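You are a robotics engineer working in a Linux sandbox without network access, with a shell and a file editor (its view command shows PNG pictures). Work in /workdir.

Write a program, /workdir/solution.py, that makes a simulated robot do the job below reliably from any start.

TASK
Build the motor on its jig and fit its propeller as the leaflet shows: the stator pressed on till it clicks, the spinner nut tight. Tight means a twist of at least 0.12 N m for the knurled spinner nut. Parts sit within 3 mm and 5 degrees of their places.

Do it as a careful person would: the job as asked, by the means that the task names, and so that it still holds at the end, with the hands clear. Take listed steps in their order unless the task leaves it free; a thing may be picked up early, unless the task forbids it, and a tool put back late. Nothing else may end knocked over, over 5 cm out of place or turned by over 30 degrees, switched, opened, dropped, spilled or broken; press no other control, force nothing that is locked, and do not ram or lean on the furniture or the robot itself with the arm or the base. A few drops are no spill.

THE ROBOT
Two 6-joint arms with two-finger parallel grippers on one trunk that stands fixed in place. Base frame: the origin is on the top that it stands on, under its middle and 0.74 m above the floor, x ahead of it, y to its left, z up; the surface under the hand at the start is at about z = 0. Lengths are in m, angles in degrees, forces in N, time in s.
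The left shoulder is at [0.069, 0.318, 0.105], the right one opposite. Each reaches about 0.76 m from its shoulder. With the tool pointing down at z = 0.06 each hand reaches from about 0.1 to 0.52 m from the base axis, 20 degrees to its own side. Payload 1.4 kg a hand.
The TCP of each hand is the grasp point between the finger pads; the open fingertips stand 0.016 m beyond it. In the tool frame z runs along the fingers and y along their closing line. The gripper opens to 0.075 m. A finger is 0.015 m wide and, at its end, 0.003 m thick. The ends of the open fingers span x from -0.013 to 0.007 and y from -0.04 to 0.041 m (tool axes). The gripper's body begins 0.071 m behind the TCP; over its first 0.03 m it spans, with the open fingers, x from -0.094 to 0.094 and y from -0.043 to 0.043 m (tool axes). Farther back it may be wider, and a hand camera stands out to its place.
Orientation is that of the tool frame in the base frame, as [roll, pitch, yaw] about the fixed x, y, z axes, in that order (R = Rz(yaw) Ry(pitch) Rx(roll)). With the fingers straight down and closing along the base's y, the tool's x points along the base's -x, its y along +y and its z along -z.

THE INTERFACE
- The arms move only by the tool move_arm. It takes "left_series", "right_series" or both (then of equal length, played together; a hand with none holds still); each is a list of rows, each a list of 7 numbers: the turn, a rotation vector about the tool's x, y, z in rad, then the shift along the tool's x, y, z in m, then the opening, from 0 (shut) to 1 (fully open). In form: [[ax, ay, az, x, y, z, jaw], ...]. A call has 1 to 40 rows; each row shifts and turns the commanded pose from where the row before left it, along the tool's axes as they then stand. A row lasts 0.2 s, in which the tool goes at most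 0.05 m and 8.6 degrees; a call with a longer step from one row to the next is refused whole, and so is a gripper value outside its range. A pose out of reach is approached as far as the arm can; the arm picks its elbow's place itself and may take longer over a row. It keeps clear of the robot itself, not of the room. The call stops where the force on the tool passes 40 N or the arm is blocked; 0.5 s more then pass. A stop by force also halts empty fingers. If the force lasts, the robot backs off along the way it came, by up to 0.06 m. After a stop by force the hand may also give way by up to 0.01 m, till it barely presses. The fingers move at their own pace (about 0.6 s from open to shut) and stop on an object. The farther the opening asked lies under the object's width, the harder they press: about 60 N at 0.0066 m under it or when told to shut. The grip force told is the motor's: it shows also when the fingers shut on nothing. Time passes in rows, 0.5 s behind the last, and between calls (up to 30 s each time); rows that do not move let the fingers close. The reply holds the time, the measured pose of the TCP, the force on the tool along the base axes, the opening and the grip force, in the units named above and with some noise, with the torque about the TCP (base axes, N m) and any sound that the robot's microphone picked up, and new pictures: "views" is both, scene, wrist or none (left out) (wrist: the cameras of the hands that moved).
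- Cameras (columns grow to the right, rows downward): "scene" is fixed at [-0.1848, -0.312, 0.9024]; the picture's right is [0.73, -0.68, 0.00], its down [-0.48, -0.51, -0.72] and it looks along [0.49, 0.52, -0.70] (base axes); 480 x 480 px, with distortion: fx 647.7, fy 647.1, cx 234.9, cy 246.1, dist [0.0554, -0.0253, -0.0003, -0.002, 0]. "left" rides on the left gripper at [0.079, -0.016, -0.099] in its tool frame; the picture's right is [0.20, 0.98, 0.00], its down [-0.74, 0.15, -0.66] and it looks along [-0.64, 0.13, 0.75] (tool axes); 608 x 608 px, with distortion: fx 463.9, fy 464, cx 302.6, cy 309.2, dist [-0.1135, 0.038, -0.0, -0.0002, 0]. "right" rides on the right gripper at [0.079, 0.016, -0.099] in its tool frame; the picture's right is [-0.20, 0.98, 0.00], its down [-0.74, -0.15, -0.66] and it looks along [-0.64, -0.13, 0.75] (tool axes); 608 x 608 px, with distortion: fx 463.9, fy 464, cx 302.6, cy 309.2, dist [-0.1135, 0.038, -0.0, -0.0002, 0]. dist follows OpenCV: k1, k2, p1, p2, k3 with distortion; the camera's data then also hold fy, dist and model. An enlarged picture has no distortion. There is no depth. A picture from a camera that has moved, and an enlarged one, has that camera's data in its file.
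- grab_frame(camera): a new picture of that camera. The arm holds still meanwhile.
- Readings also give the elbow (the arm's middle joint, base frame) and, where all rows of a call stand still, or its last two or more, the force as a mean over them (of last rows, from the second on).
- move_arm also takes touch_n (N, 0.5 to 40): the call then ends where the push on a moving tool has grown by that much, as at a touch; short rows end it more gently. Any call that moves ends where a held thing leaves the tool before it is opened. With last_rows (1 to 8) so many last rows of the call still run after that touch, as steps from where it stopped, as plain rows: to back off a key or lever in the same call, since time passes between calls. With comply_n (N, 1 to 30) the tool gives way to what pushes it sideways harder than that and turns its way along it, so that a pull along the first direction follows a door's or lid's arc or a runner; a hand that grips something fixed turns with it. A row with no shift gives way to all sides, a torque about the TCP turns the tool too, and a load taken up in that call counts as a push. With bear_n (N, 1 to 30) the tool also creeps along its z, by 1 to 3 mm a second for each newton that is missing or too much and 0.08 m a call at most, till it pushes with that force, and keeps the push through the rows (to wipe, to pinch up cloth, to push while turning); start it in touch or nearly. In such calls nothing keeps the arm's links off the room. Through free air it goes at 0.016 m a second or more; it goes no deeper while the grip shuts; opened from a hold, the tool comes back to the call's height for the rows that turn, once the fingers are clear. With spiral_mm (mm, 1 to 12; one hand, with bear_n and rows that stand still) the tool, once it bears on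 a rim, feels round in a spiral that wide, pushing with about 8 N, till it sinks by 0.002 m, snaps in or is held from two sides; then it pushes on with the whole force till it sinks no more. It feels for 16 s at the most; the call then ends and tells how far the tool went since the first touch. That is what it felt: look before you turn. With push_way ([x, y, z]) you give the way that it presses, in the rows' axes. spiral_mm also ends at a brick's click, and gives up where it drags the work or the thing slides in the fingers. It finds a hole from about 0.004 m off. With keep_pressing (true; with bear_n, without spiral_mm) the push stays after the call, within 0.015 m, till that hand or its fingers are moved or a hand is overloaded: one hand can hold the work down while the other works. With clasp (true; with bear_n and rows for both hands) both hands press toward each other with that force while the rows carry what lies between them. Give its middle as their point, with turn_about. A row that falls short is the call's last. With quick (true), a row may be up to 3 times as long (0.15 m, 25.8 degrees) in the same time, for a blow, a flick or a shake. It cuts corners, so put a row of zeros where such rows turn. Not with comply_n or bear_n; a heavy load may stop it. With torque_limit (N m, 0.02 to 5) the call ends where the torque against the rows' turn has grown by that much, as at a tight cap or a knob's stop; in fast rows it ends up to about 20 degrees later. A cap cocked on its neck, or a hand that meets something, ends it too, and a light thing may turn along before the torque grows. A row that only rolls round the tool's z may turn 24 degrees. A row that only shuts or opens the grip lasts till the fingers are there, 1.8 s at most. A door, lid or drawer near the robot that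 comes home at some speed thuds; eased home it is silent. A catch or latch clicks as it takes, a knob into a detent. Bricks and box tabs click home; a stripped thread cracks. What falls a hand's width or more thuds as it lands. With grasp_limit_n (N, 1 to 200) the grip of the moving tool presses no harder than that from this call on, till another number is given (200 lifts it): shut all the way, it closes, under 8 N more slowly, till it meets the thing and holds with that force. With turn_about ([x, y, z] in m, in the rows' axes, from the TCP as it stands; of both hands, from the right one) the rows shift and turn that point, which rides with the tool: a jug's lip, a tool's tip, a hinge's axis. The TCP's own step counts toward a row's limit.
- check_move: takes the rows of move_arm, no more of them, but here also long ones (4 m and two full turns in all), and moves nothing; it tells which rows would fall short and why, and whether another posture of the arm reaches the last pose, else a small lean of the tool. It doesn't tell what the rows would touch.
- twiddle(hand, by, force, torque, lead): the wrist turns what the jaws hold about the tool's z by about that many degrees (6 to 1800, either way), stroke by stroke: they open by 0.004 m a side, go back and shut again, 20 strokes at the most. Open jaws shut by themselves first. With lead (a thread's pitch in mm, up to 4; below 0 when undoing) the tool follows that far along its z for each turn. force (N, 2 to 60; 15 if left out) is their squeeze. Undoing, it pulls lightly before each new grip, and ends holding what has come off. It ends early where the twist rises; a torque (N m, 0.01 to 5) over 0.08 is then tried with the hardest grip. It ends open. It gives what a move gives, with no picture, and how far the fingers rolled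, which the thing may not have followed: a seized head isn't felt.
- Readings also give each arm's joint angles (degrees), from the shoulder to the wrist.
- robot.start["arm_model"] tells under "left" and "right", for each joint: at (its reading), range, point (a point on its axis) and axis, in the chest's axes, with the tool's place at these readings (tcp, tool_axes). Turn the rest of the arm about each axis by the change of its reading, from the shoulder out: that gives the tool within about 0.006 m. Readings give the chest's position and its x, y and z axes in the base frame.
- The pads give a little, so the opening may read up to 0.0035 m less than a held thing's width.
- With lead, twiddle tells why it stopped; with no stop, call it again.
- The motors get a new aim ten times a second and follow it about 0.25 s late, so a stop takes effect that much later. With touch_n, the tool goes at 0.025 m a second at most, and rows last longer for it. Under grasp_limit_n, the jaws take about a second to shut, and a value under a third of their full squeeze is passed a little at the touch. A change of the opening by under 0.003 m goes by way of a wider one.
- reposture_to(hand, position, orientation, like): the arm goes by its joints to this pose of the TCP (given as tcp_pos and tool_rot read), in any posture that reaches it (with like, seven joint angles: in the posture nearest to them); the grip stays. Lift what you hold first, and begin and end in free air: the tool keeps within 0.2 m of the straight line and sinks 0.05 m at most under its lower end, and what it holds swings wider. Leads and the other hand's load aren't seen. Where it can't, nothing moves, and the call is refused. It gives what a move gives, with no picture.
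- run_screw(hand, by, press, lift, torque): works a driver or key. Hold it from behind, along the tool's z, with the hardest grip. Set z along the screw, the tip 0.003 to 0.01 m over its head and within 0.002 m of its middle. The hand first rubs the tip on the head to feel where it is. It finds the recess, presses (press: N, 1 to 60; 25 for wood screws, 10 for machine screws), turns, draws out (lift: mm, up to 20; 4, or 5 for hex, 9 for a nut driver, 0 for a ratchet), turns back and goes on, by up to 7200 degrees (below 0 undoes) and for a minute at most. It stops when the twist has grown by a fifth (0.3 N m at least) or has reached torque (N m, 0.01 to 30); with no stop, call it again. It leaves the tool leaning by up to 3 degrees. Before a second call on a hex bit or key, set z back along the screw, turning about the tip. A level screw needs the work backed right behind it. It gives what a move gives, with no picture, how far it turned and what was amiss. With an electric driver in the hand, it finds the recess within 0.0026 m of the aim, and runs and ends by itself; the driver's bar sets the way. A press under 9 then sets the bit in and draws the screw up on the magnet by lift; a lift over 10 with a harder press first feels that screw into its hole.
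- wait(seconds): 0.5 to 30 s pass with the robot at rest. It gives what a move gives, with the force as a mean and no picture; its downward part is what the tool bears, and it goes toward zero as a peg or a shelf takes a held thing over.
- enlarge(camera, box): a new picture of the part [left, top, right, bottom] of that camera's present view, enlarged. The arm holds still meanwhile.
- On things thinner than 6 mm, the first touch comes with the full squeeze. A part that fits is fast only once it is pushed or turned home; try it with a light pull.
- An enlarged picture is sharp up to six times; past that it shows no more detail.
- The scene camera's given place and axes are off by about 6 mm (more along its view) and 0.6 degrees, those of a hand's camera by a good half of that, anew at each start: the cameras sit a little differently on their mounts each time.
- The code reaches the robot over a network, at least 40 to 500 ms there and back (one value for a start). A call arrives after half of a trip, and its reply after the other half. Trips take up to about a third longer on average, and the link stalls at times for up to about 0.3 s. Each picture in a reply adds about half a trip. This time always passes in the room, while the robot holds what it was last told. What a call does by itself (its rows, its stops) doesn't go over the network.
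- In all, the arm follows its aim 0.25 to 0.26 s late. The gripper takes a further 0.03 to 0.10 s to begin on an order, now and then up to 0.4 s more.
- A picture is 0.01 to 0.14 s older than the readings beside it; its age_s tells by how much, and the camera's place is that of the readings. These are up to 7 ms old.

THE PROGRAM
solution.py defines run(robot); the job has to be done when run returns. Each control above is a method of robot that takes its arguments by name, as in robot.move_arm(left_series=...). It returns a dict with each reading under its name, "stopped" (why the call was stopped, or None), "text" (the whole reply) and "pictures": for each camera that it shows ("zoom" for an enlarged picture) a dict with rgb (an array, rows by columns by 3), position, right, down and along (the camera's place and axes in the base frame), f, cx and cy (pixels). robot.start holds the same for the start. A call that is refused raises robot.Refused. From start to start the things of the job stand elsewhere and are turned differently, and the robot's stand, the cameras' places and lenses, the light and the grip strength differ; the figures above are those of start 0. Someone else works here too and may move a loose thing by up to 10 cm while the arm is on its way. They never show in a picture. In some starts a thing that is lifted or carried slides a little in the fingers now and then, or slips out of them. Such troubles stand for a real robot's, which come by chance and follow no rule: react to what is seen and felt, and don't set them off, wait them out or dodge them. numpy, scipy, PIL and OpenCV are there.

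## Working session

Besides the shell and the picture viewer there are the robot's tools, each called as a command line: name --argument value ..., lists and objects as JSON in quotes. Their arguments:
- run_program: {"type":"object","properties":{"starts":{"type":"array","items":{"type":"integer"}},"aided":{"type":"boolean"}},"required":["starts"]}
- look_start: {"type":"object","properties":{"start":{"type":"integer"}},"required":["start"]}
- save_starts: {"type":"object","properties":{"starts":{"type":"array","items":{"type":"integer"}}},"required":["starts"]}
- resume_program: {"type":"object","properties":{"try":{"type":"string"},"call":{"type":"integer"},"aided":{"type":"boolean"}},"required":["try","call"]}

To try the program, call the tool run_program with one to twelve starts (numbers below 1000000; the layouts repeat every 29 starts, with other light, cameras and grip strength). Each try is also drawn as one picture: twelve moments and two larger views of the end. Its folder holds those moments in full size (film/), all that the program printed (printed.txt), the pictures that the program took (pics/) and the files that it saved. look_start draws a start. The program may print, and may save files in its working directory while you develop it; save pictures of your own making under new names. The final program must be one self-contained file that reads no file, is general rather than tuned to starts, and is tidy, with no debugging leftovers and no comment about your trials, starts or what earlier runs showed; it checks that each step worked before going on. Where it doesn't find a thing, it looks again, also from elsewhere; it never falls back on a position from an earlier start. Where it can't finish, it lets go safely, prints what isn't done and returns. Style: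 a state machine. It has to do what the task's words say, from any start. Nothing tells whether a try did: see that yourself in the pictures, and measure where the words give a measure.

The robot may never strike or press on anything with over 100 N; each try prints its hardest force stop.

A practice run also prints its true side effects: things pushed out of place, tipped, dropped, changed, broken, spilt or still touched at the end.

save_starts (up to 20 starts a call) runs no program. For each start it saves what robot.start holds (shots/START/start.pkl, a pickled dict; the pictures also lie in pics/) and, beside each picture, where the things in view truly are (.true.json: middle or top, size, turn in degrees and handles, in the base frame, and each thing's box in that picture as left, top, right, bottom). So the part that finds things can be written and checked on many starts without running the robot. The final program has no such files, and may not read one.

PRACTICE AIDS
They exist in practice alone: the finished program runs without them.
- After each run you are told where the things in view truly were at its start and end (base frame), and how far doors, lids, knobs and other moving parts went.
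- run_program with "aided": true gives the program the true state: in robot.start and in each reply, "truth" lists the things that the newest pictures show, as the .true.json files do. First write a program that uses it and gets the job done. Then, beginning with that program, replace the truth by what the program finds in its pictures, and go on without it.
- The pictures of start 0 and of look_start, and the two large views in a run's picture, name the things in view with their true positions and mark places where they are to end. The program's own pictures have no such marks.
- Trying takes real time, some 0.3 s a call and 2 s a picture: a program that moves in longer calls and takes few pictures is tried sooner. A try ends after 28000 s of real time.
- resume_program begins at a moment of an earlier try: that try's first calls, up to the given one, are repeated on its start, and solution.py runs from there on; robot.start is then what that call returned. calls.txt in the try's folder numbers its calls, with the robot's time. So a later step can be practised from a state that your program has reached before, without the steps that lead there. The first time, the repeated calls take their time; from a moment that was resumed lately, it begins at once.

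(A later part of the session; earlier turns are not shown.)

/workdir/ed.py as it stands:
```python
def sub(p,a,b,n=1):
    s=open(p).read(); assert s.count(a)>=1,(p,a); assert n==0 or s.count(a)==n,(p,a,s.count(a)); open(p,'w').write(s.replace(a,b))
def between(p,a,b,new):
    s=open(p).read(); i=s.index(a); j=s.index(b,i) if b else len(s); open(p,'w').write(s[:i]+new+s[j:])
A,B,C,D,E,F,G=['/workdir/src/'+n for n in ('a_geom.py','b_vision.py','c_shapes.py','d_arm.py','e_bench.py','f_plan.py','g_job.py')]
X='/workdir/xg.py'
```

```bash
cd /workdir; cat src/d_arm.py
```

```text
# ---------------------------------------------------------------- the arms

FULL_OPENING = 0.075
FINGERTIP = 15.8 * MM
SAG = 0.01
OCTAHEDRON = np.vstack([np.eye(3), -np.eye(3)])


class Trouble(Exception):
    """A step did not work out."""


class Blocked(Trouble):
    """The robot kept an arm from coming too near to the robot itself."""


def tipped(point, axes):
    """The tool's pose with those axes and the fingertips at the point."""
    return pose(point - axes[:, 2] * FINGERTIP, axes)


def holding(hold, point, yaw, axis=UP):
    """The tool's pose, facing along yaw, that stands a part held at hold on the point."""
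    axes = fingers_down(yaw)
    axes = turn_between(axes @ hold[:3, 2], axis) @ axes
    return pose(point - axes @ hold[:3, 3], axes)


def facing(tool):
    return np.arctan2(tool[1, 1], tool[0, 1]) - np.pi / 2


class Link:
    """The robot, with its newest readings and the sounds that it has heard."""

    def __init__(self, robot):
        self.robot, self.state, self.heard = robot, dict(robot.start), set()

    def call(self, control, **arguments):
        try:
            reply = getattr(self.robot, control)(**arguments)
        except self.robot.Refused as refusal:
            raise Trouble(f'{control} was refused: {refusal}') from refusal
        self.state.update(reply)
        self.heard.update(sound for sound in ('snap', 'crack') if sound in reply.get('text', ''))
        return reply


class Arm:
    """One arm with its camera.

    tool is the measured pose, corrected for the joints' offsets. aim is where the tool would be
    if nothing were in its way: the joints are soft, so it presses with about 1 N for each
    millimetre that the aim lies beyond what it touches.
    """

    def __init__(self, link, side):
        self.link, self.side, self.outward = link, side, 1 if side == 'left' else -1
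        self.base = np.array([0.06, 0.3 * self.outward, 0.105])
        self.opening = min(self.reading('grip_width'), FULL_OPENING)
        self.offsets = np.zeros(6)
        self.lens = View(link.call('grab_frame', camera=side)['pictures'][side])
        self.mount = inverse(self.read_pose()) @ self.lens.frame
        self.aim, self.parked = self.tool, False
        self.held, self.hold = None, None

    def reading(self, name):
        return self.link.state[f'{self.side}_{name}']

    def read_pose(self):
        return pose(self.reading('tcp_pos'), Rotation.from_euler('xyz', self.reading('tool_rot'), degrees=True).as_matrix())

    def corrected(self, read):
        return from_polar(self.base, to_polar(self.base, read) + self.offsets)

    def polar(self, tool):
        """The polar pose that the motors read when the tool is there."""
        return to_polar(self.base, tool) - self.offsets

    @property
    def tool(self):
        return self.corrected(self.read_pose())

    def azimuth(self, point):
        return np.arctan2(point[1] - self.base[1], point[0] - self.base[0])

    def slack(self, tool):
        return polar_slack(self.polar(tool))

    def raised(self, azimuth, lean=32 * DEG, roll=0.0):
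        """A pose with the upper arm nearly upright and the hand high and close in."""
        joints = (azimuth, -10 * DEG, 108 * DEG - lean, 82 * DEG, 0.0, roll)
        return from_polar(self.base, joints_polar(joints) + self.offsets)

    def grips(self, kind):
        return abs(self.reading('grip_width') - kind.width + 1.5 * MM) < 3.5 * MM

    # -- the room that it takes

    def hand(self, tool):
        """Groups of points on the hand and on what it holds."""
        opening = self.held.width if self.held else self.opening
        groups = [carry(tool, points) for points in hand_sections(round(opening / MM))]
        return groups + [carry(tool @ self.hold, self.held.skin)] if self.held else groups

    def lowest(self, tool):
        return np.vstack(self.hand(tool))[:, 2].min()

    def limbs(self, tool):
        """The shoulder, the elbow, and groups of points on the wrist and the forearm."""
        polar = to_polar(self.base, tool)
        out, lift, pitch = level_way(polar[0]), polar_joints(polar)[0][1], polar[3]
        shoulder = self.base + SHOULDER_OUT * out
        elbow = shoulder + UPPER_ARM * (np.sin(lift) * out + np.cos(lift) * UP)
        wrist = self.base + (polar[1] - WRIST_LINK * np.sin(pitch)) * out + (polar[2] - WRIST_LINK * np.cos(pitch)) * UP
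        housing = carry(from_polar(self.base, polar * (1, 1, 1, 1, 1, 0)), WRIST_HOUSING)
        return shoulder, elbow, [housing, (np.linspace(elbow, wrist, 4)[:, None] + 0.035 * OCTAHEDRON).reshape(-1, 3)]

    def upper_arm(self, tool):
        shoulder, elbow, _ = self.limbs(tool)
        return Hull((np.array([shoulder - UP * 0.1, shoulder, elbow])[:, None] + 0.055 * OCTAHEDRON).reshape(-1, 3) / MM)

    def gap_to_itself(self, tool):
        """How far the hand is from the arm's own pedestal and upper arm, going by what the motors read."""
        read = from_polar(self.base, self.polar(tool))
        hand, (shoulder, elbow, _) = np.vstack(self.hand(read)), self.limbs(read)
        gaps = [solid.gap(hand - self.base * (1, 1, 0)).min() for solid in PEDESTAL]
        return min(*gaps, distance_to_line(hand, shoulder, elbow).min() - 0.034)

    def solids(self, tool):
        return [Hull(points / MM) for points in self.hand(tool) + self.limbs(tool)[2]] + [self.upper_arm(tool)]

    # -- moving

    def play(self, rows, **options):
        """Gives whether the torque limit ended the move; any other stop is trouble."""
        rows = [[*map(float, row), float(self.opening / FULL_OPENING)] for row in rows]
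        for first in range(0, len(rows), 40):
            reply = self.link.call('move_arm', **{f'{self.side}_series': rows[first:first + 40]}, **options)
            stopped = reply['stopped']
            blocked = 'would meet' in reply['text'] and np.linalg.norm(self.tool[:3, 3] - self.aim[:3, 3]) > 0.008
            if stopped or blocked:
                self.aim = shifted(self.tool, -UP * SAG)
            if stopped and 'torque_limit' in options and 'torque' in stopped:
                return True
            if stopped:
                raise Trouble(f'the {self.side} arm was stopped: {stopped}')
            if blocked:
                raise Blocked(f'the {self.side} arm has come too near to the robot itself')
        return False

    def way(self, start, goal, stride):
        """Poses that lead from start to goal, sweeping about the arm's base, a row's step apart."""
        ends = to_polar(self.base, start), to_polar(self.base, goal)
        trial = [from_polar(self.base, polar) for polar in np.linspace(*ends, 7)]
        steps = [inverse(a) @ b for a, b in zip(trial, trial[1:])]
        count = 6 * max(max(np.linalg.norm(step[:3, 3]) / stride, np.linalg.norm(spin_vector(step[:3, :3])) / (7.5 * DEG))
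                        for step in steps)
        return [from_polar(self.base, polar) for polar in np.linspace(*ends, int(count) + 2)[1:]]

    def follow(self, *legs, **options):
        """Lead the aim through legs of (goal, stride)."""
        poses = [self.aim]
        for goal, stride in legs:
            poses += self.way(poses[-1], goal, stride)
        read = [from_polar(self.base, self.polar(there)) for there in poses]
        steps = [inverse(a) @ b for a, b in zip(read, read[1:])]
        self.aim, self.parked = poses[-1], False
        return self.play([[*spin_vector(step[:3, :3]), *step[:3, 3]] for step in steps], **options)

    def move(self, *goals, stride=0.035):
        """Go through the goals in free air, making up for where the tool has come to rest."""
        self.aim = self.tool
        self.follow(*((goal, stride) for goal in goals))

    def settle(self, goal, stride=0.035):
        self.move(goal, stride=stride)
        self.move(goal, stride=stride)

    def push(self, *shifts, stride=0.0017):
        self.follow(*((shifted(self.aim, shift), stride) for shift in np.cumsum(shifts, axis=0)))

    def relax(self):
        self.follow((self.tool, 0.005))

    def ease(self):
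        """After a descent, take the weight off the joints' friction, so that a jolt won't let the tool sink."""
        self.push(UP * 0.004 * apart(self.tool[:3, 3], self.base), stride=0.005)

    def tap(self, shift, lift, drop, twist=0.0):
        """Rise, shift and come down, always from the same side so that the joints' friction repeats."""
        aside = 0.004 * level_way(self.azimuth(self.aim[:3, 3]) + np.pi / 2)
        top = shifted(swung(self.aim, self.aim[:3, 3], UP * twist), shift * (1, 1, 0) + UP * lift)
        self.follow((shifted(self.aim, 0.7 * lift * UP), 0.01), (shifted(top, aside), 0.01), (shifted(top, aside), 0.01),
                    (top, 0.002), (shifted(top, -drop * UP), 0.0017))

    def lower_to(self, point, tolerance):
        """Work the tool down onto the point against the joints' friction."""
        for _ in range(8):
            miss = point - self.tool[:3, 3]
            aside = np.hypot(miss[0], miss[1]) > 0.002
            if not aside and abs(miss[2]) < tolerance:
                break
            if aside or miss[2] > 0:
                self.tap(miss, 0.009, 0.0085 - miss[2])
            else:
                self.push(UP * miss[2] * (0.7 if miss[2] < -0.002 else 1.0), stride=0.002)

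    def touch_down(self):
        """Sink till something carries the hand's load."""
        start, bottom = self.tool, self.lowest(self.tool)
        for depth in np.arange(min(bottom, 0.016), bottom + 0.02, 0.004):
            self.follow((shifted(start, -UP * depth), 0.002))
            if self.tool[2, 3] - self.aim[2, 3] > 0.004:
                break

    def set_jaws(self, opening):
        self.opening = float(np.clip(opening, 0, FULL_OPENING))
        self.play([np.zeros(6)])

    # -- looking

    def screens(self):
        return [(gripper(round(self.reading('grip_width') / MM)), self.tool)]

    def look(self):
        return View(self.link.call('grab_frame', camera=self.side)['pictures'][self.side], self.tool @ self.mount)

    def look_at(self, point, radius):
        """An enlarged picture that takes in a ball of that radius about the point."""
        self.lens.frame, size = self.tool @ self.mount, self.lens.size
        half = np.clip(radius * self.lens.scale(point), size / 11, size / 2)
        middle = np.clip(self.lens.project(point), half, size - half)
        box = [int(edge) for edge in (*(middle - half), *(middle + half))]
        return View(self.link.call('enlarge', camera=self.side, box=box)['pictures']['zoom'], self.lens.frame)

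    def calibrate_camera(self):
        """Find where the camera sits on the hand from its view of the open fingertips."""
        self.set_jaws(FULL_OPENING)
        tips = [carry(self.tool, (-0.003, side * FULL_OPENING / 2, 0.008)) for side in (-1, 1)]
        views = [self.look_at(tip, 0.017) for tip in tips]
        for view in views:
            view.frame = self.mount
        shape, depths = fingertips(), np.arange(-14, 15) * 0.7 * MM
        found = scan(views[0], shape, [pose()], lattice(0.011, 0.5 * MM, depths), grain=0.4 * MM)[0]
        ray = unit(carry(found, (0, -FULL_OPENING / 2, 0.014)) - self.mount[:3, 3])
        found = scan(views[1], shape, [found], np.outer(np.arange(-80, 81) * 0.25 * MM, ray), grain=0.4 * MM)[0]
        found, support, _ = fit(views, shape, found, (0.005,) * 3 + (0.002,) * 3, reach=0.8 * MM, prior=pose())
        if support > 0.5:
            self.mount = inverse(found) @ self.mount
        return support > 0.5


def calibrate_arms(arms, looks, jig):
    """Set the arms' offsets so that all looks of (arm, read pose, jig in the tool's frame) agree on one level jig."""
    usual = np.array([1.5 * DEG, 5 * MM, 5 * MM, 3 * DEG, 2.5 * DEG, 3 * DEG])

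    def misses(values):
        for arm, offsets in zip(arms, values[3:].reshape(-1, 6)):
            arm.offsets = offsets * usual
        out = [values[3:]]
        for arm, read, seen in looks:
            frame, far = arm.corrected(read) @ seen, (np.linalg.norm(seen[:3, 3] - arm.mount[:3, 3]) / 0.25) ** 2
            out += [(frame[:3, 3] - (*values[:2], 0)) / (1.2 * MM * far), frame[:2, 2] / (0.25 * DEG * far),
                    [wrap(heading(frame) - values[2], np.pi / 2) / (0.4 * DEG * far)]]
        return np.concatenate(out)

    start = np.concatenate([jig[:2, 3], [heading(jig)], *(arm.offsets / usual for arm in arms)])
    best = least_squares(misses, start, loss='soft_l1', f_scale=2.0).x
    misses(best)
    return upright(*best[:2], 0, best[2])
```

```bash
cd /workdir; sed -n 586,616p runs/032_start58/out.txt | cut -c1-420; ls old; cat old/src_v1/g_job.py | grep -n "def press_on_bell" -A22; git -C /workdir status 2>&1 | head -1; grep -n "press_on_bell" -A18 p4.py | head -80
```

```text
1138.9    wedge tips [ -5.8 -16.9  59.8] r 17.8 dip 28.6 roll 2.7 low 21.8 w 33.9 F [-0.9, -9.2, 3.1] T [-0.06, 0.01, 0.07] stroke [-28. 110.  85.]
1140.2    reply right  F [ -5.8 -17.5   4.5] T [0.04, -0.08, 0.0] roll -7.3
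1140.2    wedge tips [ -5.9 -16.5  59.5] r 17.5 dip 28.8 roll 3.5 low 21.6 w 34.0 F [-5.8, -17.5, 4.5] T [0.04, -0.08, 0.0] stroke [-28. 110.  85.]
1141.6    reply right  F [ -4.5 -17.6   5. ] T [-0.05, -0.07, 0.03] roll -6.6
1141.6    wedge tips [ -6.  -15.8  59.6] r 16.9 dip 28.7 roll 4.1 low 21.3 w 34.0 F [-4.5, -17.6, 5.0] T [-0.05, -0.07, 0.03] stroke [-28. 110.  85.]
1143.0    reply right  F [ -7.4 -25.9   6.2] T [0.07, -0.13, 0.03] roll -6.0
1143.0    wedge tips [ -5.2 -15.5  59.3] r 16.4 dip 28.7 roll 5.3 low 20.7 w 34.3 F [-7.4, -25.9, 6.2] T [0.07, -0.13, 0.03] stroke [-28. 110.  85.]
1143.0    wedge tips [ -5.2 -15.5  59.3] r 16.4 dip 28.7 roll 5.3 low 20.7 w 34.3 F [-7.4, -25.9, 6.2] T [0.07, -0.13, 0.03] stroke [-28. 110.  85.]
1143.0    wedge tips [ -5.2 -15.5  59.3] r 16.4 dip 28.7 roll 5.3 low 20.7 w 34.3 F [-7.4, -25.9, 6.2] T [0.07, -0.13, 0.03] stroke [-28. 110.  85.]
1143.0 == TIGHTEN spinner nut
1143.0    route left 0 stops to [331.1 301.8 148.5] crowd 0.0 slack 3.8
1148.6    #267 spinner nut [335.4 296.9  86.4] tilt [0.3 1.1] yaw -0.7 sup 0.67 moved [ 1.5  2.2 -3.2]
1151.5    #268 spinner nut [334.8 297.7  83.1] tilt [0.9 3. ] yaw -0.7 sup 0.78 moved [-0.5  0.8 -3.2]
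1154.5    #269 spinner nut [334.8 298.7  84.1] tilt [1.  3.1] yaw -0.7 sup 0.8 moved [-0.1  1.   1. ]
1157.2    closed [-4.8 -0.4 21.6] w 20.7 59.9
1159.8    reply left stopped in row 3 (left hand): the torque grew by the amount asked; the commanded pose is now the measured one F [ 0.2  1.4 -0.3] T [-0.06, 0.01, 0.05] roll 78.4
1162.3    nut turned 0.9 True total 1579
1162.3    wedge tips [ -6.2 -18.3  59.2] r 19.4 dip 29.4 roll 6.4 low 21.9 w 33.5 F [0.5, -0.6, 0.2] T [0.05, 0.04, 0.0] stroke [-28. 110.  85.]
1162.3    wedge tips [ -6.2 -18.3  59.2] r 19.4 dip 29.4 roll 6.4 low 21.9 w 33.5 F [0.5, -0.6, 0.2] T [0.05, 0.04, 0.0] stroke [-28. 110.  85.]
1162.3 == TIGHTEN spinner nut
1165.5    #270 spinner nut [333.4 297.5  90. ] tilt [1.9 3.9] yaw -0.7 sup 0.9 moved [-1.3 -1.2  5.9]
1168.5    #271 spinner nut [333.2 296.8  90.9] tilt [2.  3.7] yaw -0.7 sup 0.93 moved [-0.2 -0.7  0.9]
1171.1    closed [-1.5  1.2 22.6] w 19.9 60.1
1176.9    reply left  F [-2.8 -0.4  1.2] T [0.05, -0.02, 0.05] roll 56.9
1179.2    nut turned 23.0 False total 1579
1179.2    wedge tips [ -5.8 -18.6  58.4] r 19.5 dip 29.4 roll 6.3 low 21.1 w 33.9 F [0.0, -1.3, 0.8] T [-0.01, 0.01, -0.01] stroke [-28. 110.  85.]
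1179.2    wedge tips [ -5.8 -18.6  58.4] r 19.5 dip 29.4 roll 6.3 low 21.1 w 33.9 F [0.0, -1.3, 0.8] T [-0.01, 0.01, -0.01] stroke [-28. 110.  85.]
1179.2 == TIGHTEN spinner nut
1181.0    #272 spinner nut [335.  296.6  89. ] tilt [0.5 3.6] yaw -0.7 sup 0.76 moved [ 1.7 -0.2 -1.9]
1182.5    closed [-1.9 -1.3 23.8] w 20.5 60.0
1188.1    reply left  F [-2.6  0.   3.4] T [0.0, -0.02, 0.04] roll 56.6
src_v0
src_v1
bash: line 118: git: command not found
29:between(G,"        self.press_on_bell(level_way(yaw))","    def release_brace(self):",'''        self.press_on_bell(touch, level_way(yaw))
30-        return State.TIGHTEN
31-
32:    def press_on_bell(self, touch, way):
33-        """Build up the push in steps; it bends the soft wrist down, so the hand is aimed up to match."""
34-        arm, idle = self.helper, np.array(self.helper.reading('contact_force'))
35-        arm.push(way * 0.008, stride=0.003)
36-        for _ in range(12):
37-            miss = carry(arm.tool, (0, 0, FINGERTIP)) - carry(touch, (0, 0, FINGERTIP))
38-            if abs(miss @ way) > 0.015 or np.linalg.norm(miss) > 0.025:
39-                break
40-            if (idle - arm.reading('contact_force')) @ way > BRACING_FORCE + min(self.setbacks, 4):
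41-                return
42-            steep = np.arcsin(touch[2, 2]) - np.arcsin(arm.tool[2, 2])
43-            aim = swung(arm.aim, carry(arm.aim, (0, 0, FINGERTIP)), np.cross(way, UP) * np.clip(DEG + 0.5 * steep, 0, 3 * DEG))
44-            arm.follow((shifted(aim, way * 0.006 + UP * np.clip(0.004 - miss[2], -0.002, 0.008)), 0.003))
45-        raise Trouble('the fingertips do not rest on the bell')
46-
47-''')
48-sub(G,"        self.way_out, self.strokes = start, []\n","        self.way_out, self.strokes = start, []\n        plan.braces_tried.append(yaw)\n")
49-between(G,"        torque = TIGHTENING_TORQUE if","    def align(self):",'''        torque = TIGHTENING_TORQUE if self.setbacks < 4 else LEAST_TORQUE
50-        angle, stopped = self.turn_nut(self.stroke, torque=torque, pace=2.5 * DEG)
--
65:sub(X,"wrap_method(Job,'press_on_bell',_pressed,_wedge)","wrap_method(Job,'press_on_bell',_pressed,_wedge)\nwrap_method(Arm,'follow',lambda self,r,*a,**k:J[0].way_out is not None and self is J[0].helper and _wedge(J[0]))")
```

```bash
cd /workdir; grep -nE "wedge|nut turned|TROUBLE|== BRACE|== ALIGN|blades|stopped|#.*spinner" runs/032_start45/out.txt | cut -c1-230 | sed -n '/== BRACE/,$p' | head -70
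```

```text
523: 864.0 == BRACE spinner nut
527: 868.5    #255 spinner nut [328.8 -51.6  89.5] tilt [-0.8 -0.5] yaw -0.0 sup 0.88 moved [-0.2 -0.3 -0.2]
528: 868.5    blades [327.7 -52.4  75.2] [-1.4  0.1] 15.3
530: 874.7    #256 spinner nut [328.4 -50.7  89.5] tilt [-0.6 -1.2] yaw -0.1 sup 0.91 moved [-0.5  0.9  0. ]
531: 876.8    #257 spinner nut [328.4 -50.7  89.2] tilt [-0.4 -1.2] yaw -0.1 sup 0.92 moved [ 0.1 -0.  -0.3]
532: 881.8    #258 spinner nut [328.2 -50.7  89.2] tilt [-0.7 -1.4] yaw -0.1 sup 0.91 moved [-0.2  0.  -0. ]
535: 891.3    nut turned 97.3 False total 1579
539: 895.2    #261 spinner nut [328.1 -51.6  89.6] tilt [-1.1 -0.2] yaw -0.1 sup 0.89 moved [-0.4 -0.4  0.9]
540: 895.2    blades [327.  -52.5  76. ] [-2.1  1.8] -44.3
542: 899.9    #262 spinner nut [328.5 -51.3  89.2] tilt [-1.6 -0.9] yaw -0.1 sup 0.89 moved [ 0.4  0.3 -0.3]
543: 901.8    #263 spinner nut [328.3 -52.2  88.9] tilt [-1.3 -0.8] yaw -0.1 sup 0.91 moved [-0.2 -0.9 -0.3]
544: 905.8    #264 spinner nut [328.6 -52.1  89.7] tilt [-1.4 -1.1] yaw -0.1 sup 0.88 moved [0.2 0.1 0.8]
547: 913.1    nut turned 37.2 False total 1579
551: 916.1    #267 spinner nut [328.7 -51.5  89.3] tilt [0.7 0.7] yaw -0.2 sup 0.85 moved [-0.7 -0.6  0.1]
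552: 916.1    blades [328.3 -51.3  75.2] [-0.5 -0.2] -80.9
558: 935.8    wedge tips [-8.6 33.1 55.6] r 34.2 dip 28.1 roll -0.7 low 18.7 w 34.7 F [-2.9, 2.0, -0.1] T [-0.02, 0.03, -0.11] stroke [-28. -63. -88.]
559: 936.5    wedge tips [-6.  31.8 57.3] r 32.4 dip 27.8 roll -0.2 low 19.9 w 34.7 F [-3.6, 2.8, -2.1] T [-0.01, 0.01, -0.07] stroke [-28. -63. -88.]
560: 936.5    wedge tips [-6.  31.8 57.3] r 32.4 dip 27.8 roll -0.2 low 19.9 w 34.7 F [-3.6, 2.8, -2.1] T [-0.01, 0.01, -0.07] stroke [-28. -63. -88.]
561: 937.7    wedge tips [-4.8 24.  57.1] r 24.5 dip 27.9 roll -0.3 low 19.9 w 34.7 F [-2.1, 1.8, 0.4] T [0.01, 0.04, -0.06] stroke [-28. -63. -88.]
562: 939.4    wedge tips [-5.3 19.9 58.6] r 20.6 dip 27.8 roll -0.8 low 20.8 w 33.9 F [-2.6, 1.6, 0.5] T [0.03, 0.07, 0.02] stroke [-28. -63. -88.]
563: 940.6    wedge tips [-6.  18.1 58.3] r 19.0 dip 27.7 roll -1.4 low 20.1 w 34.3 F [-2.4, 4.2, 0.7] T [0.01, 0.01, -0.06] stroke [-28. -63. -88.]
564: 941.8    wedge tips [-6.7 17.3 56.9] r 18.6 dip 27.9 roll -2.1 low 18.9 w 34.5 F [-2.8, 7.0, 1.3] T [-0.02, 0.01, -0.05] stroke [-28. -63. -88.]
565: 942.9    wedge tips [-7.  16.5 55.9] r 17.9 dip 28.3 roll -3.1 low 18.4 w 34.8 F [-4.8, 12.0, 1.5] T [-0.11, -0.07, -0.06] stroke [-28. -63. -88.]
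566: 944.1    wedge tips [-7.5 15.8 55.6] r 17.5 dip 28.4 roll -4.3 low 17.9 w 34.8 F [-3.3, 12.6, 1.9] T [-0.09, -0.02, -0.1] stroke [-28. -63. -88.]
567: 945.3    wedge tips [-7.8 15.3 55.7] r 17.2 dip 28.5 roll -5.1 low 17.9 w 34.8 F [-3.4, 13.4, 3.4] T [0.03, 0.03, -0.03] stroke [-28. -63. -88.]
569: 946.5    wedge tips [-8.3 14.7 55.8] r 16.9 dip 28.7 roll -6.3 low 18.2 w 35.2 F [-2.9, 17.3, 4.0] T [-0.05, 0.12, -0.09] stroke [-28. -63. -88.]
571: 947.7    wedge tips [-8.4 14.4 55.6] r 16.7 dip 28.8 roll -7.2 low 18.0 w 35.7 F [-7.3, 20.7, 3.7] T [-0.14, -0.04, -0.14] stroke [-28. -63. -88.]
572: 947.7    wedge tips [-8.4 14.4 55.6] r 16.7 dip 28.8 roll -7.2 low 18.0 w 35.7 F [-7.3, 20.7, 3.7] T [-0.14, -0.04, -0.14] stroke [-28. -63. -88.]
573: 947.7    wedge tips [-8.4 14.4 55.6] r 16.7 dip 28.8 roll -7.2 low 18.0 w 35.7 F [-7.3, 20.7, 3.7] T [-0.14, -0.04, -0.14] stroke [-28. -63. -88.]
576: 952.0    #272 spinner nut [327.7 -56.2  88.3] tilt [ 0.1 -2.5] yaw -0.2 sup 0.9 moved [-1.  -4.7 -1. ]
577: 954.0    #273 spinner nut [328.6 -57.6  88.4] tilt [ 0.1 -2.7] yaw -0.2 sup 0.93 moved [ 0.9 -1.4  0.1]
578: 957.0    #274 spinner nut [328.6 -58.1  87.9] tilt [ 0.4 -3.1] yaw -0.2 sup 0.95 moved [-0.1 -0.5 -0.5]
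581: 965.3    nut turned 25.1 False total 1579
582: 965.3    wedge tips [-8.  13.5 56.5] r 15.7 dip 28.7 roll -7.2 low 18.6 w 36.0 F [-7.4, 20.4, 5.1] T [-0.12, -0.09, -0.09] stroke [-28. -63. -88.]
583: 965.3    wedge tips [-8.  13.5 56.5] r 15.7 dip 28.7 roll -7.2 low 18.6 w 36.0 F [-7.4, 20.4, 5.1] T [-0.12, -0.09, -0.09] stroke [-28. -63. -88.]
585: 976.2    #275 spinner nut [329.3 -59.1  89. ] tilt [ 1. -4.] yaw -0.1 sup 0.93 moved [ 0.7 -1.   1.2]
588: 984.1    nut turned 25.1 False total 1579
589: 984.1    wedge tips [-7.8 13.1 56.8] r 15.3 dip 28.8 roll -7.3 low 19.1 w 36.0 F [-6.1, 20.5, 4.4] T [-0.1, 0.0, -0.05] stroke [-28. -63. -88.]
590: 984.1    wedge tips [-7.8 13.1 56.8] r 15.3 dip 28.8 roll -7.3 low 19.1 w 36.0 F [-6.1, 20.5, 4.4] T [-0.1, 0.0, -0.05] stroke [-28. -63. -88.]
592: 989.8    #276 spinner nut [329.4 -60.   89.4] tilt [ 1.3 -5. ] yaw -0.1 sup 0.93 moved [ 0.1 -0.9  0.3]
595: 997.7    nut turned 24.6 False total 1579
596: 997.7    wedge tips [-7.5 13.3 56.4] r 15.2 dip 28.9 roll -7.2 low 19.0 w 35.5 F [-4.6, 16.8, 3.5] T [0.04, 0.14, -0.08] stroke [-28. -63. -88.]
597: 997.7    wedge tips [-7.5 13.3 56.4] r 15.2 dip 28.9 roll -7.2 low 19.0 w 35.5 F [-4.6, 16.8, 3.5] T [0.04, 0.14, -0.08] stroke [-28. -63. -88.]
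599:1003.4    #277 spinner nut [332.1 -62.2  89.4] tilt [ 1.8 -4.5] yaw -0.1 sup 0.53 moved [ 2.7 -2.2 -0. ]
600:1003.4    #278 spinner nut [338.4 -68.9  79. ] tilt [ 0.2 -3.3] yaw -0.2 sup 0.62 moved [  9.   -8.8 -10.4]
601:1005.8    #279 spinner nut [338.  -69.6  78. ] tilt [ 1.1 -3.1] yaw -0.2 sup 0.68 moved [-0.4 -0.7 -1. ]
604:1016.1    nut turned 25.4 False total 1579
605:1016.1    wedge tips [-2.5  6.9 64.6] r 7.3 dip 26.9 roll -5.6 low 22.9 w 35.1 F [-4.2, 15.6, 2.2] T [0.08, 0.08, -0.1] stroke [-28. -63. -88.]
606:1016.1    wedge tips [-2.5  6.9 64.6] r 7.3 dip 26.9 roll -5.6 low 22.9 w 35.1 F [-4.2, 15.6, 2.2] T [0.08, 0.08, -0.1] stroke [-28. -63. -88.]
608:1017.9    reply right stopped in row 5 (left hand): the held thing left the tool; the commanded pose is now the measured one F [3.6 0.7 1. ] T [-0.03, -0.04, 0.02] roll 83.3
609:1017.9 !! TROUBLE TIGHTEN the right arm was stopped: stopped in row 5 (left hand): the held thing left the tool; the commanded pose is now the measured one 
611:1030.3 == BRACE spinner nut
616:1041.8    #282 spinner nut [332.7 -48.6  79. ] tilt [-0.1  0.4] yaw -0.2 sup 0.16 moved [3.6 1.6 0.2]
617:1041.8    #283 spinner nut [335.5 -46.3  66. ] tilt [0.6 0.2] yaw -0.2 sup 0.33 moved [  6.4   3.9 -12.8]
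618:1041.8 !! TROUBLE BRACE the spinner nut is not to be seen where it should be 
620:1047.0 == BRACE spinner nut
624:1052.9    #286 spinner nut [331.1 -54.9  78.6] tilt [-0.2 -0.1] yaw -0.6 sup 0.22 moved [ 1.8 -1.2  1.9]
625:1052.9    #287 spinner nut [337.  -45.2  58.4] tilt [0.3 0.5] yaw -0.6 sup 0.29 moved [  7.7   8.5 -18.3]
626:1052.9 !! TROUBLE BRACE the spinner nut is not to be seen where it should be 
628:1057.1 == BRACE spinner nut
632:1061.3    #290 spinner nut [326.  -50.5  79. ] tilt [-0.7 -0.4] yaw -0.2 sup 0.25 moved [-3.2  0.4  1.6]
633:1061.3    #291 spinner nut [319.8 -65.4  88. ] tilt [0.5 0.7] yaw -0.2 sup 0.27 moved [ -9.5 -14.6  10.6]
634:1061.3 !! TROUBLE BRACE the spinner nut is not to be seen where it should be 
636:1065.4 == BRACE spinner nut
640:1069.5    #294 spinner nut [332.1 -49.3  78.8] tilt [-0.5 -0.3] yaw -0.2 sup 0.16 moved [ 3.4  0.4 -0.1]
641:1069.5    #295 spinner nut [334.6 -46.5  66.8] tilt [0.8 0.2] yaw -0.2 sup 0.33 moved [  5.9   3.2 -12.2]
642:1069.5 !! TROUBLE BRACE the spinner nut is not to be seen where it should be 
644:1074.6 == BRACE spinner nut
648:1080.4    #298 spinner nut [329.4 -56.7  74.9] tilt [-0.2  0.4] yaw -0.6 sup 0.28 moved [ 0.1 -3.  -1.9]
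649:1080.4    #299 spinner nut [330.4 -54.3  90.5] tilt [-0.1  0. ] yaw -0.6 sup 0.3 moved [ 1.  -0.7 13.7]
```

```bash
cd /workdir; grep -nE "wedge|nut turned|TROUBLE|== BRACE|== ALIGN|blades|stopped" runs/032_start66/out.txt | cut -c1-230 | tail -42
```

```text
1143:2284.6    wedge tips [-8.4 18.3 44.5] r 20.1 dip 30.7 roll -8.3 low 10.5 w 33.9 F [-0.5, 1.7, 1.3] T [0.09, 0.02, -0.01] stroke [ -28.  -78. -103.]
1144:2284.6    wedge tips [-8.4 18.3 44.5] r 20.1 dip 30.7 roll -8.3 low 10.5 w 33.9 F [-0.5, 1.7, 1.3] T [0.09, 0.02, -0.01] stroke [ -28.  -78. -103.]
1149:2301.2    nut turned 24.5 False total 1579
1150:2301.2    wedge tips [-8.8 18.4 43.6] r 20.4 dip 30.9 roll -8.4 low 10.0 w 33.9 F [-1.1, 0.8, 0.9] T [0.09, 0.04, 0.02] stroke [ -28.  -78. -103.]
1151:2301.2    wedge tips [-8.8 18.4 43.6] r 20.4 dip 30.9 roll -8.4 low 10.0 w 33.9 F [-1.1, 0.8, 0.9] T [0.09, 0.04, 0.02] stroke [ -28.  -78. -103.]
1156:2316.7    nut turned 24.4 False total 1579
1157:2316.7    wedge tips [-8.5 18.2 43.7] r 20.0 dip 30.7 roll -8.3 low 9.8 w 33.9 F [-0.1, 1.6, 0.3] T [0.06, 0.02, -0.02] stroke [ -28.  -78. -103.]
1158:2316.7    wedge tips [-8.5 18.2 43.7] r 20.0 dip 30.7 roll -8.3 low 9.8 w 33.9 F [-0.1, 1.6, 0.3] T [0.06, 0.02, -0.02] stroke [ -28.  -78. -103.]
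1162:2325.4    reply right stopped in row 5 (right hand): the torque grew by the amount asked; the commanded pose is now the measured one F [-1.6  0.2  0. ] T [0.0, -0.02, 0.0] roll 92.2
1163:2327.8    nut turned 8.6 True total 1579
1164:2327.8    wedge tips [-8.8 18.9 43.5] r 20.8 dip 30.8 roll -8.3 low 9.7 w 33.6 F [0.5, -0.2, -1.1] T [-0.01, -0.01, 0.0] stroke [ -28.  -78. -103.]
1165:2327.8    wedge tips [-8.8 18.9 43.5] r 20.8 dip 30.8 roll -8.3 low 9.7 w 33.6 F [0.5, -0.2, -1.1] T [-0.01, -0.01, 0.0] stroke [ -28.  -78. -103.]
1170:2342.0    nut turned 24.2 False total 1579
1171:2342.0    wedge tips [-7.7 18.9 43.4] r 20.4 dip 30.8 roll -8.2 low 9.8 w 33.6 F [-0.1, -0.9, -0.4] T [0.0, -0.02, 0.01] stroke [ -28.  -78. -103.]
1172:2342.0    wedge tips [-7.7 18.9 43.4] r 20.4 dip 30.8 roll -8.2 low 9.8 w 33.6 F [-0.1, -0.9, -0.4] T [0.0, -0.02, 0.01] stroke [ -28.  -78. -103.]
1176:2350.4    reply right stopped in row 6 (right hand): the torque grew by the amount asked; the commanded pose is now the measured one F [-1.3  0.  -0.6] T [0.02, -0.02, 0.0] roll 93.3
1177:2352.7    nut turned 10.2 True total 1579
1178:2352.7    wedge tips [-7.9 19.3 43.3] r 20.9 dip 30.8 roll -8.2 low 9.6 w 33.6 F [0.2, -0.2, 0.4] T [0.0, 0.07, 0.02] stroke [ -28.  -78. -103.]
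1179:2352.7    wedge tips [-7.9 19.3 43.3] r 20.9 dip 30.8 roll -8.2 low 9.6 w 33.6 F [0.2, -0.2, 0.4] T [0.0, 0.07, 0.02] stroke [ -28.  -78. -103.]
1184:2364.3    nut turned 24.6 False total 1579
1185:2364.3 !! TROUBLE TIGHTEN the nut does not come tight 
1187:2378.3 == BRACE spinner nut
1193:2390.0    blades [ 335.7 -147.4   75.2] [-0.6 -0.2] 66.0
1199:2412.9    wedge tips [15.6 23.8 60.7] r 28.4 dip 27.2 roll 0.0 low 20.5 w 33.5 F [1.8, 0.1, 0.1] T [-0.02, 0.07, -0.01] stroke [ -23.  -78. -103.]
1200:2413.8    wedge tips [12.8 24.7 50.8] r 27.8 dip 28.0 roll -0.5 low 12.3 w 33.5 F [3.7, -0.2, -0.2] T [-0.03, 0.03, -0.05] stroke [ -23.  -78. -103.]
1201:2413.8    wedge tips [12.8 24.7 50.8] r 27.8 dip 28.0 roll -0.5 low 12.3 w 33.5 F [3.7, -0.2, -0.2] T [-0.03, 0.03, -0.05] stroke [ -23.  -78. -103.]
1202:2415.0    wedge tips [ 9.2 18.9 50.6] r 21.0 dip 28.0 roll -0.7 low 12.0 w 33.5 F [2.6, -1.1, -0.4] T [-0.05, 0.03, -0.05] stroke [ -23.  -78. -103.]
1203:2416.5    wedge tips [ 6.6 15.5 51.4] r 16.9 dip 27.9 roll -1.3 low 12.3 w 33.5 F [2.4, -0.5, -0.4] T [0.02, 0.02, -0.03] stroke [ -23.  -78. -103.]
1204:2418.0    wedge tips [ 5.4 14.6 54.8] r 15.6 dip 27.9 roll -2.4 low 15.4 w 34.0 F [1.0, 1.1, -1.0] T [-0.04, -0.02, -0.03] stroke [ -23.  -78. -103.]
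1205:2419.4    wedge tips [ 5.  13.8 58.6] r 14.7 dip 27.8 roll -2.7 low 18.7 w 33.6 F [-3.6, 7.0, -1.7] T [-0.07, -0.07, -0.09] stroke [ -23.  -78. -103.]
1206:2420.7    wedge tips [ 4.1 13.4 59.1] r 14.0 dip 27.7 roll -4.1 low 18.5 w 34.4 F [0.0, 6.2, 0.4] T [0.0, -0.03, -0.11] stroke [ -23.  -78. -103.]
1207:2422.0    wedge tips [ 3.5 12.5 60.3] r 13.0 dip 27.5 roll -5.0 low 18.7 w 34.4 F [6.3, 4.2, 1.1] T [0.05, -0.02, -0.09] stroke [ -23.  -78. -103.]
1208:2423.2    wedge tips [ 2.4 12.1 60.4] r 12.3 dip 27.3 roll -6.2 low 18.1 w 34.6 F [5.3, 7.1, 0.3] T [0.0, -0.04, -0.12] stroke [ -23.  -78. -103.]
1209:2424.5    wedge tips [ 1.9 11.6 60.5] r 11.7 dip 27.2 roll -7.0 low 17.7 w 34.4 F [5.9, 9.0, 1.7] T [0.02, -0.01, -0.16] stroke [ -23.  -78. -103.]
1210:2425.8    wedge tips [ 1.2 10.4 61.2] r 10.5 dip 27.0 roll -7.8 low 17.7 w 34.8 F [7.5, 10.7, 2.2] T [0.07, -0.03, -0.18] stroke [ -23.  -78. -103.]
1211:2426.8    wedge tips [ 0.4 10.  61. ] r 10.0 dip 26.9 roll -8.6 low 16.9 w 34.7 F [6.8, 14.3, 1.7] T [0.0, 0.03, -0.18] stroke [ -23.  -78. -103.]
1213:2428.1    wedge tips [-0.   9.2 61.8] r 9.2 dip 26.8 roll -9.6 low 17.3 w 35.3 F [5.7, 15.3, 4.3] T [-0.03, 0.04, -0.18] stroke [ -23.  -78. -103.]
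1215:2429.2    wedge tips [-0.5  7.1 63.6] r 7.1 dip 26.3 roll -10.2 low 17.7 w 35.4 F [5.2, 18.1, 4.0] T [0.07, -0.03, -0.12] stroke [ -23.  -78. -103.]
1216:2430.6    reply left stopped in row 3 (left hand): the held thing left the tool; the commanded pose is now the measured one F [ 1.2 -1.8  0.6] T [0.0, 0.05, 0.01] roll -42.7
1217:2430.6 !! TROUBLE BRACE the left arm was stopped: stopped in row 3 (left hand): the held thing left the tool; the commanded pose is now the measured one 
1219:2440.3 == BRACE spinner nut
1226:2452.1 !! TROUBLE BRACE the spinner nut is not to be seen where it should be 
```

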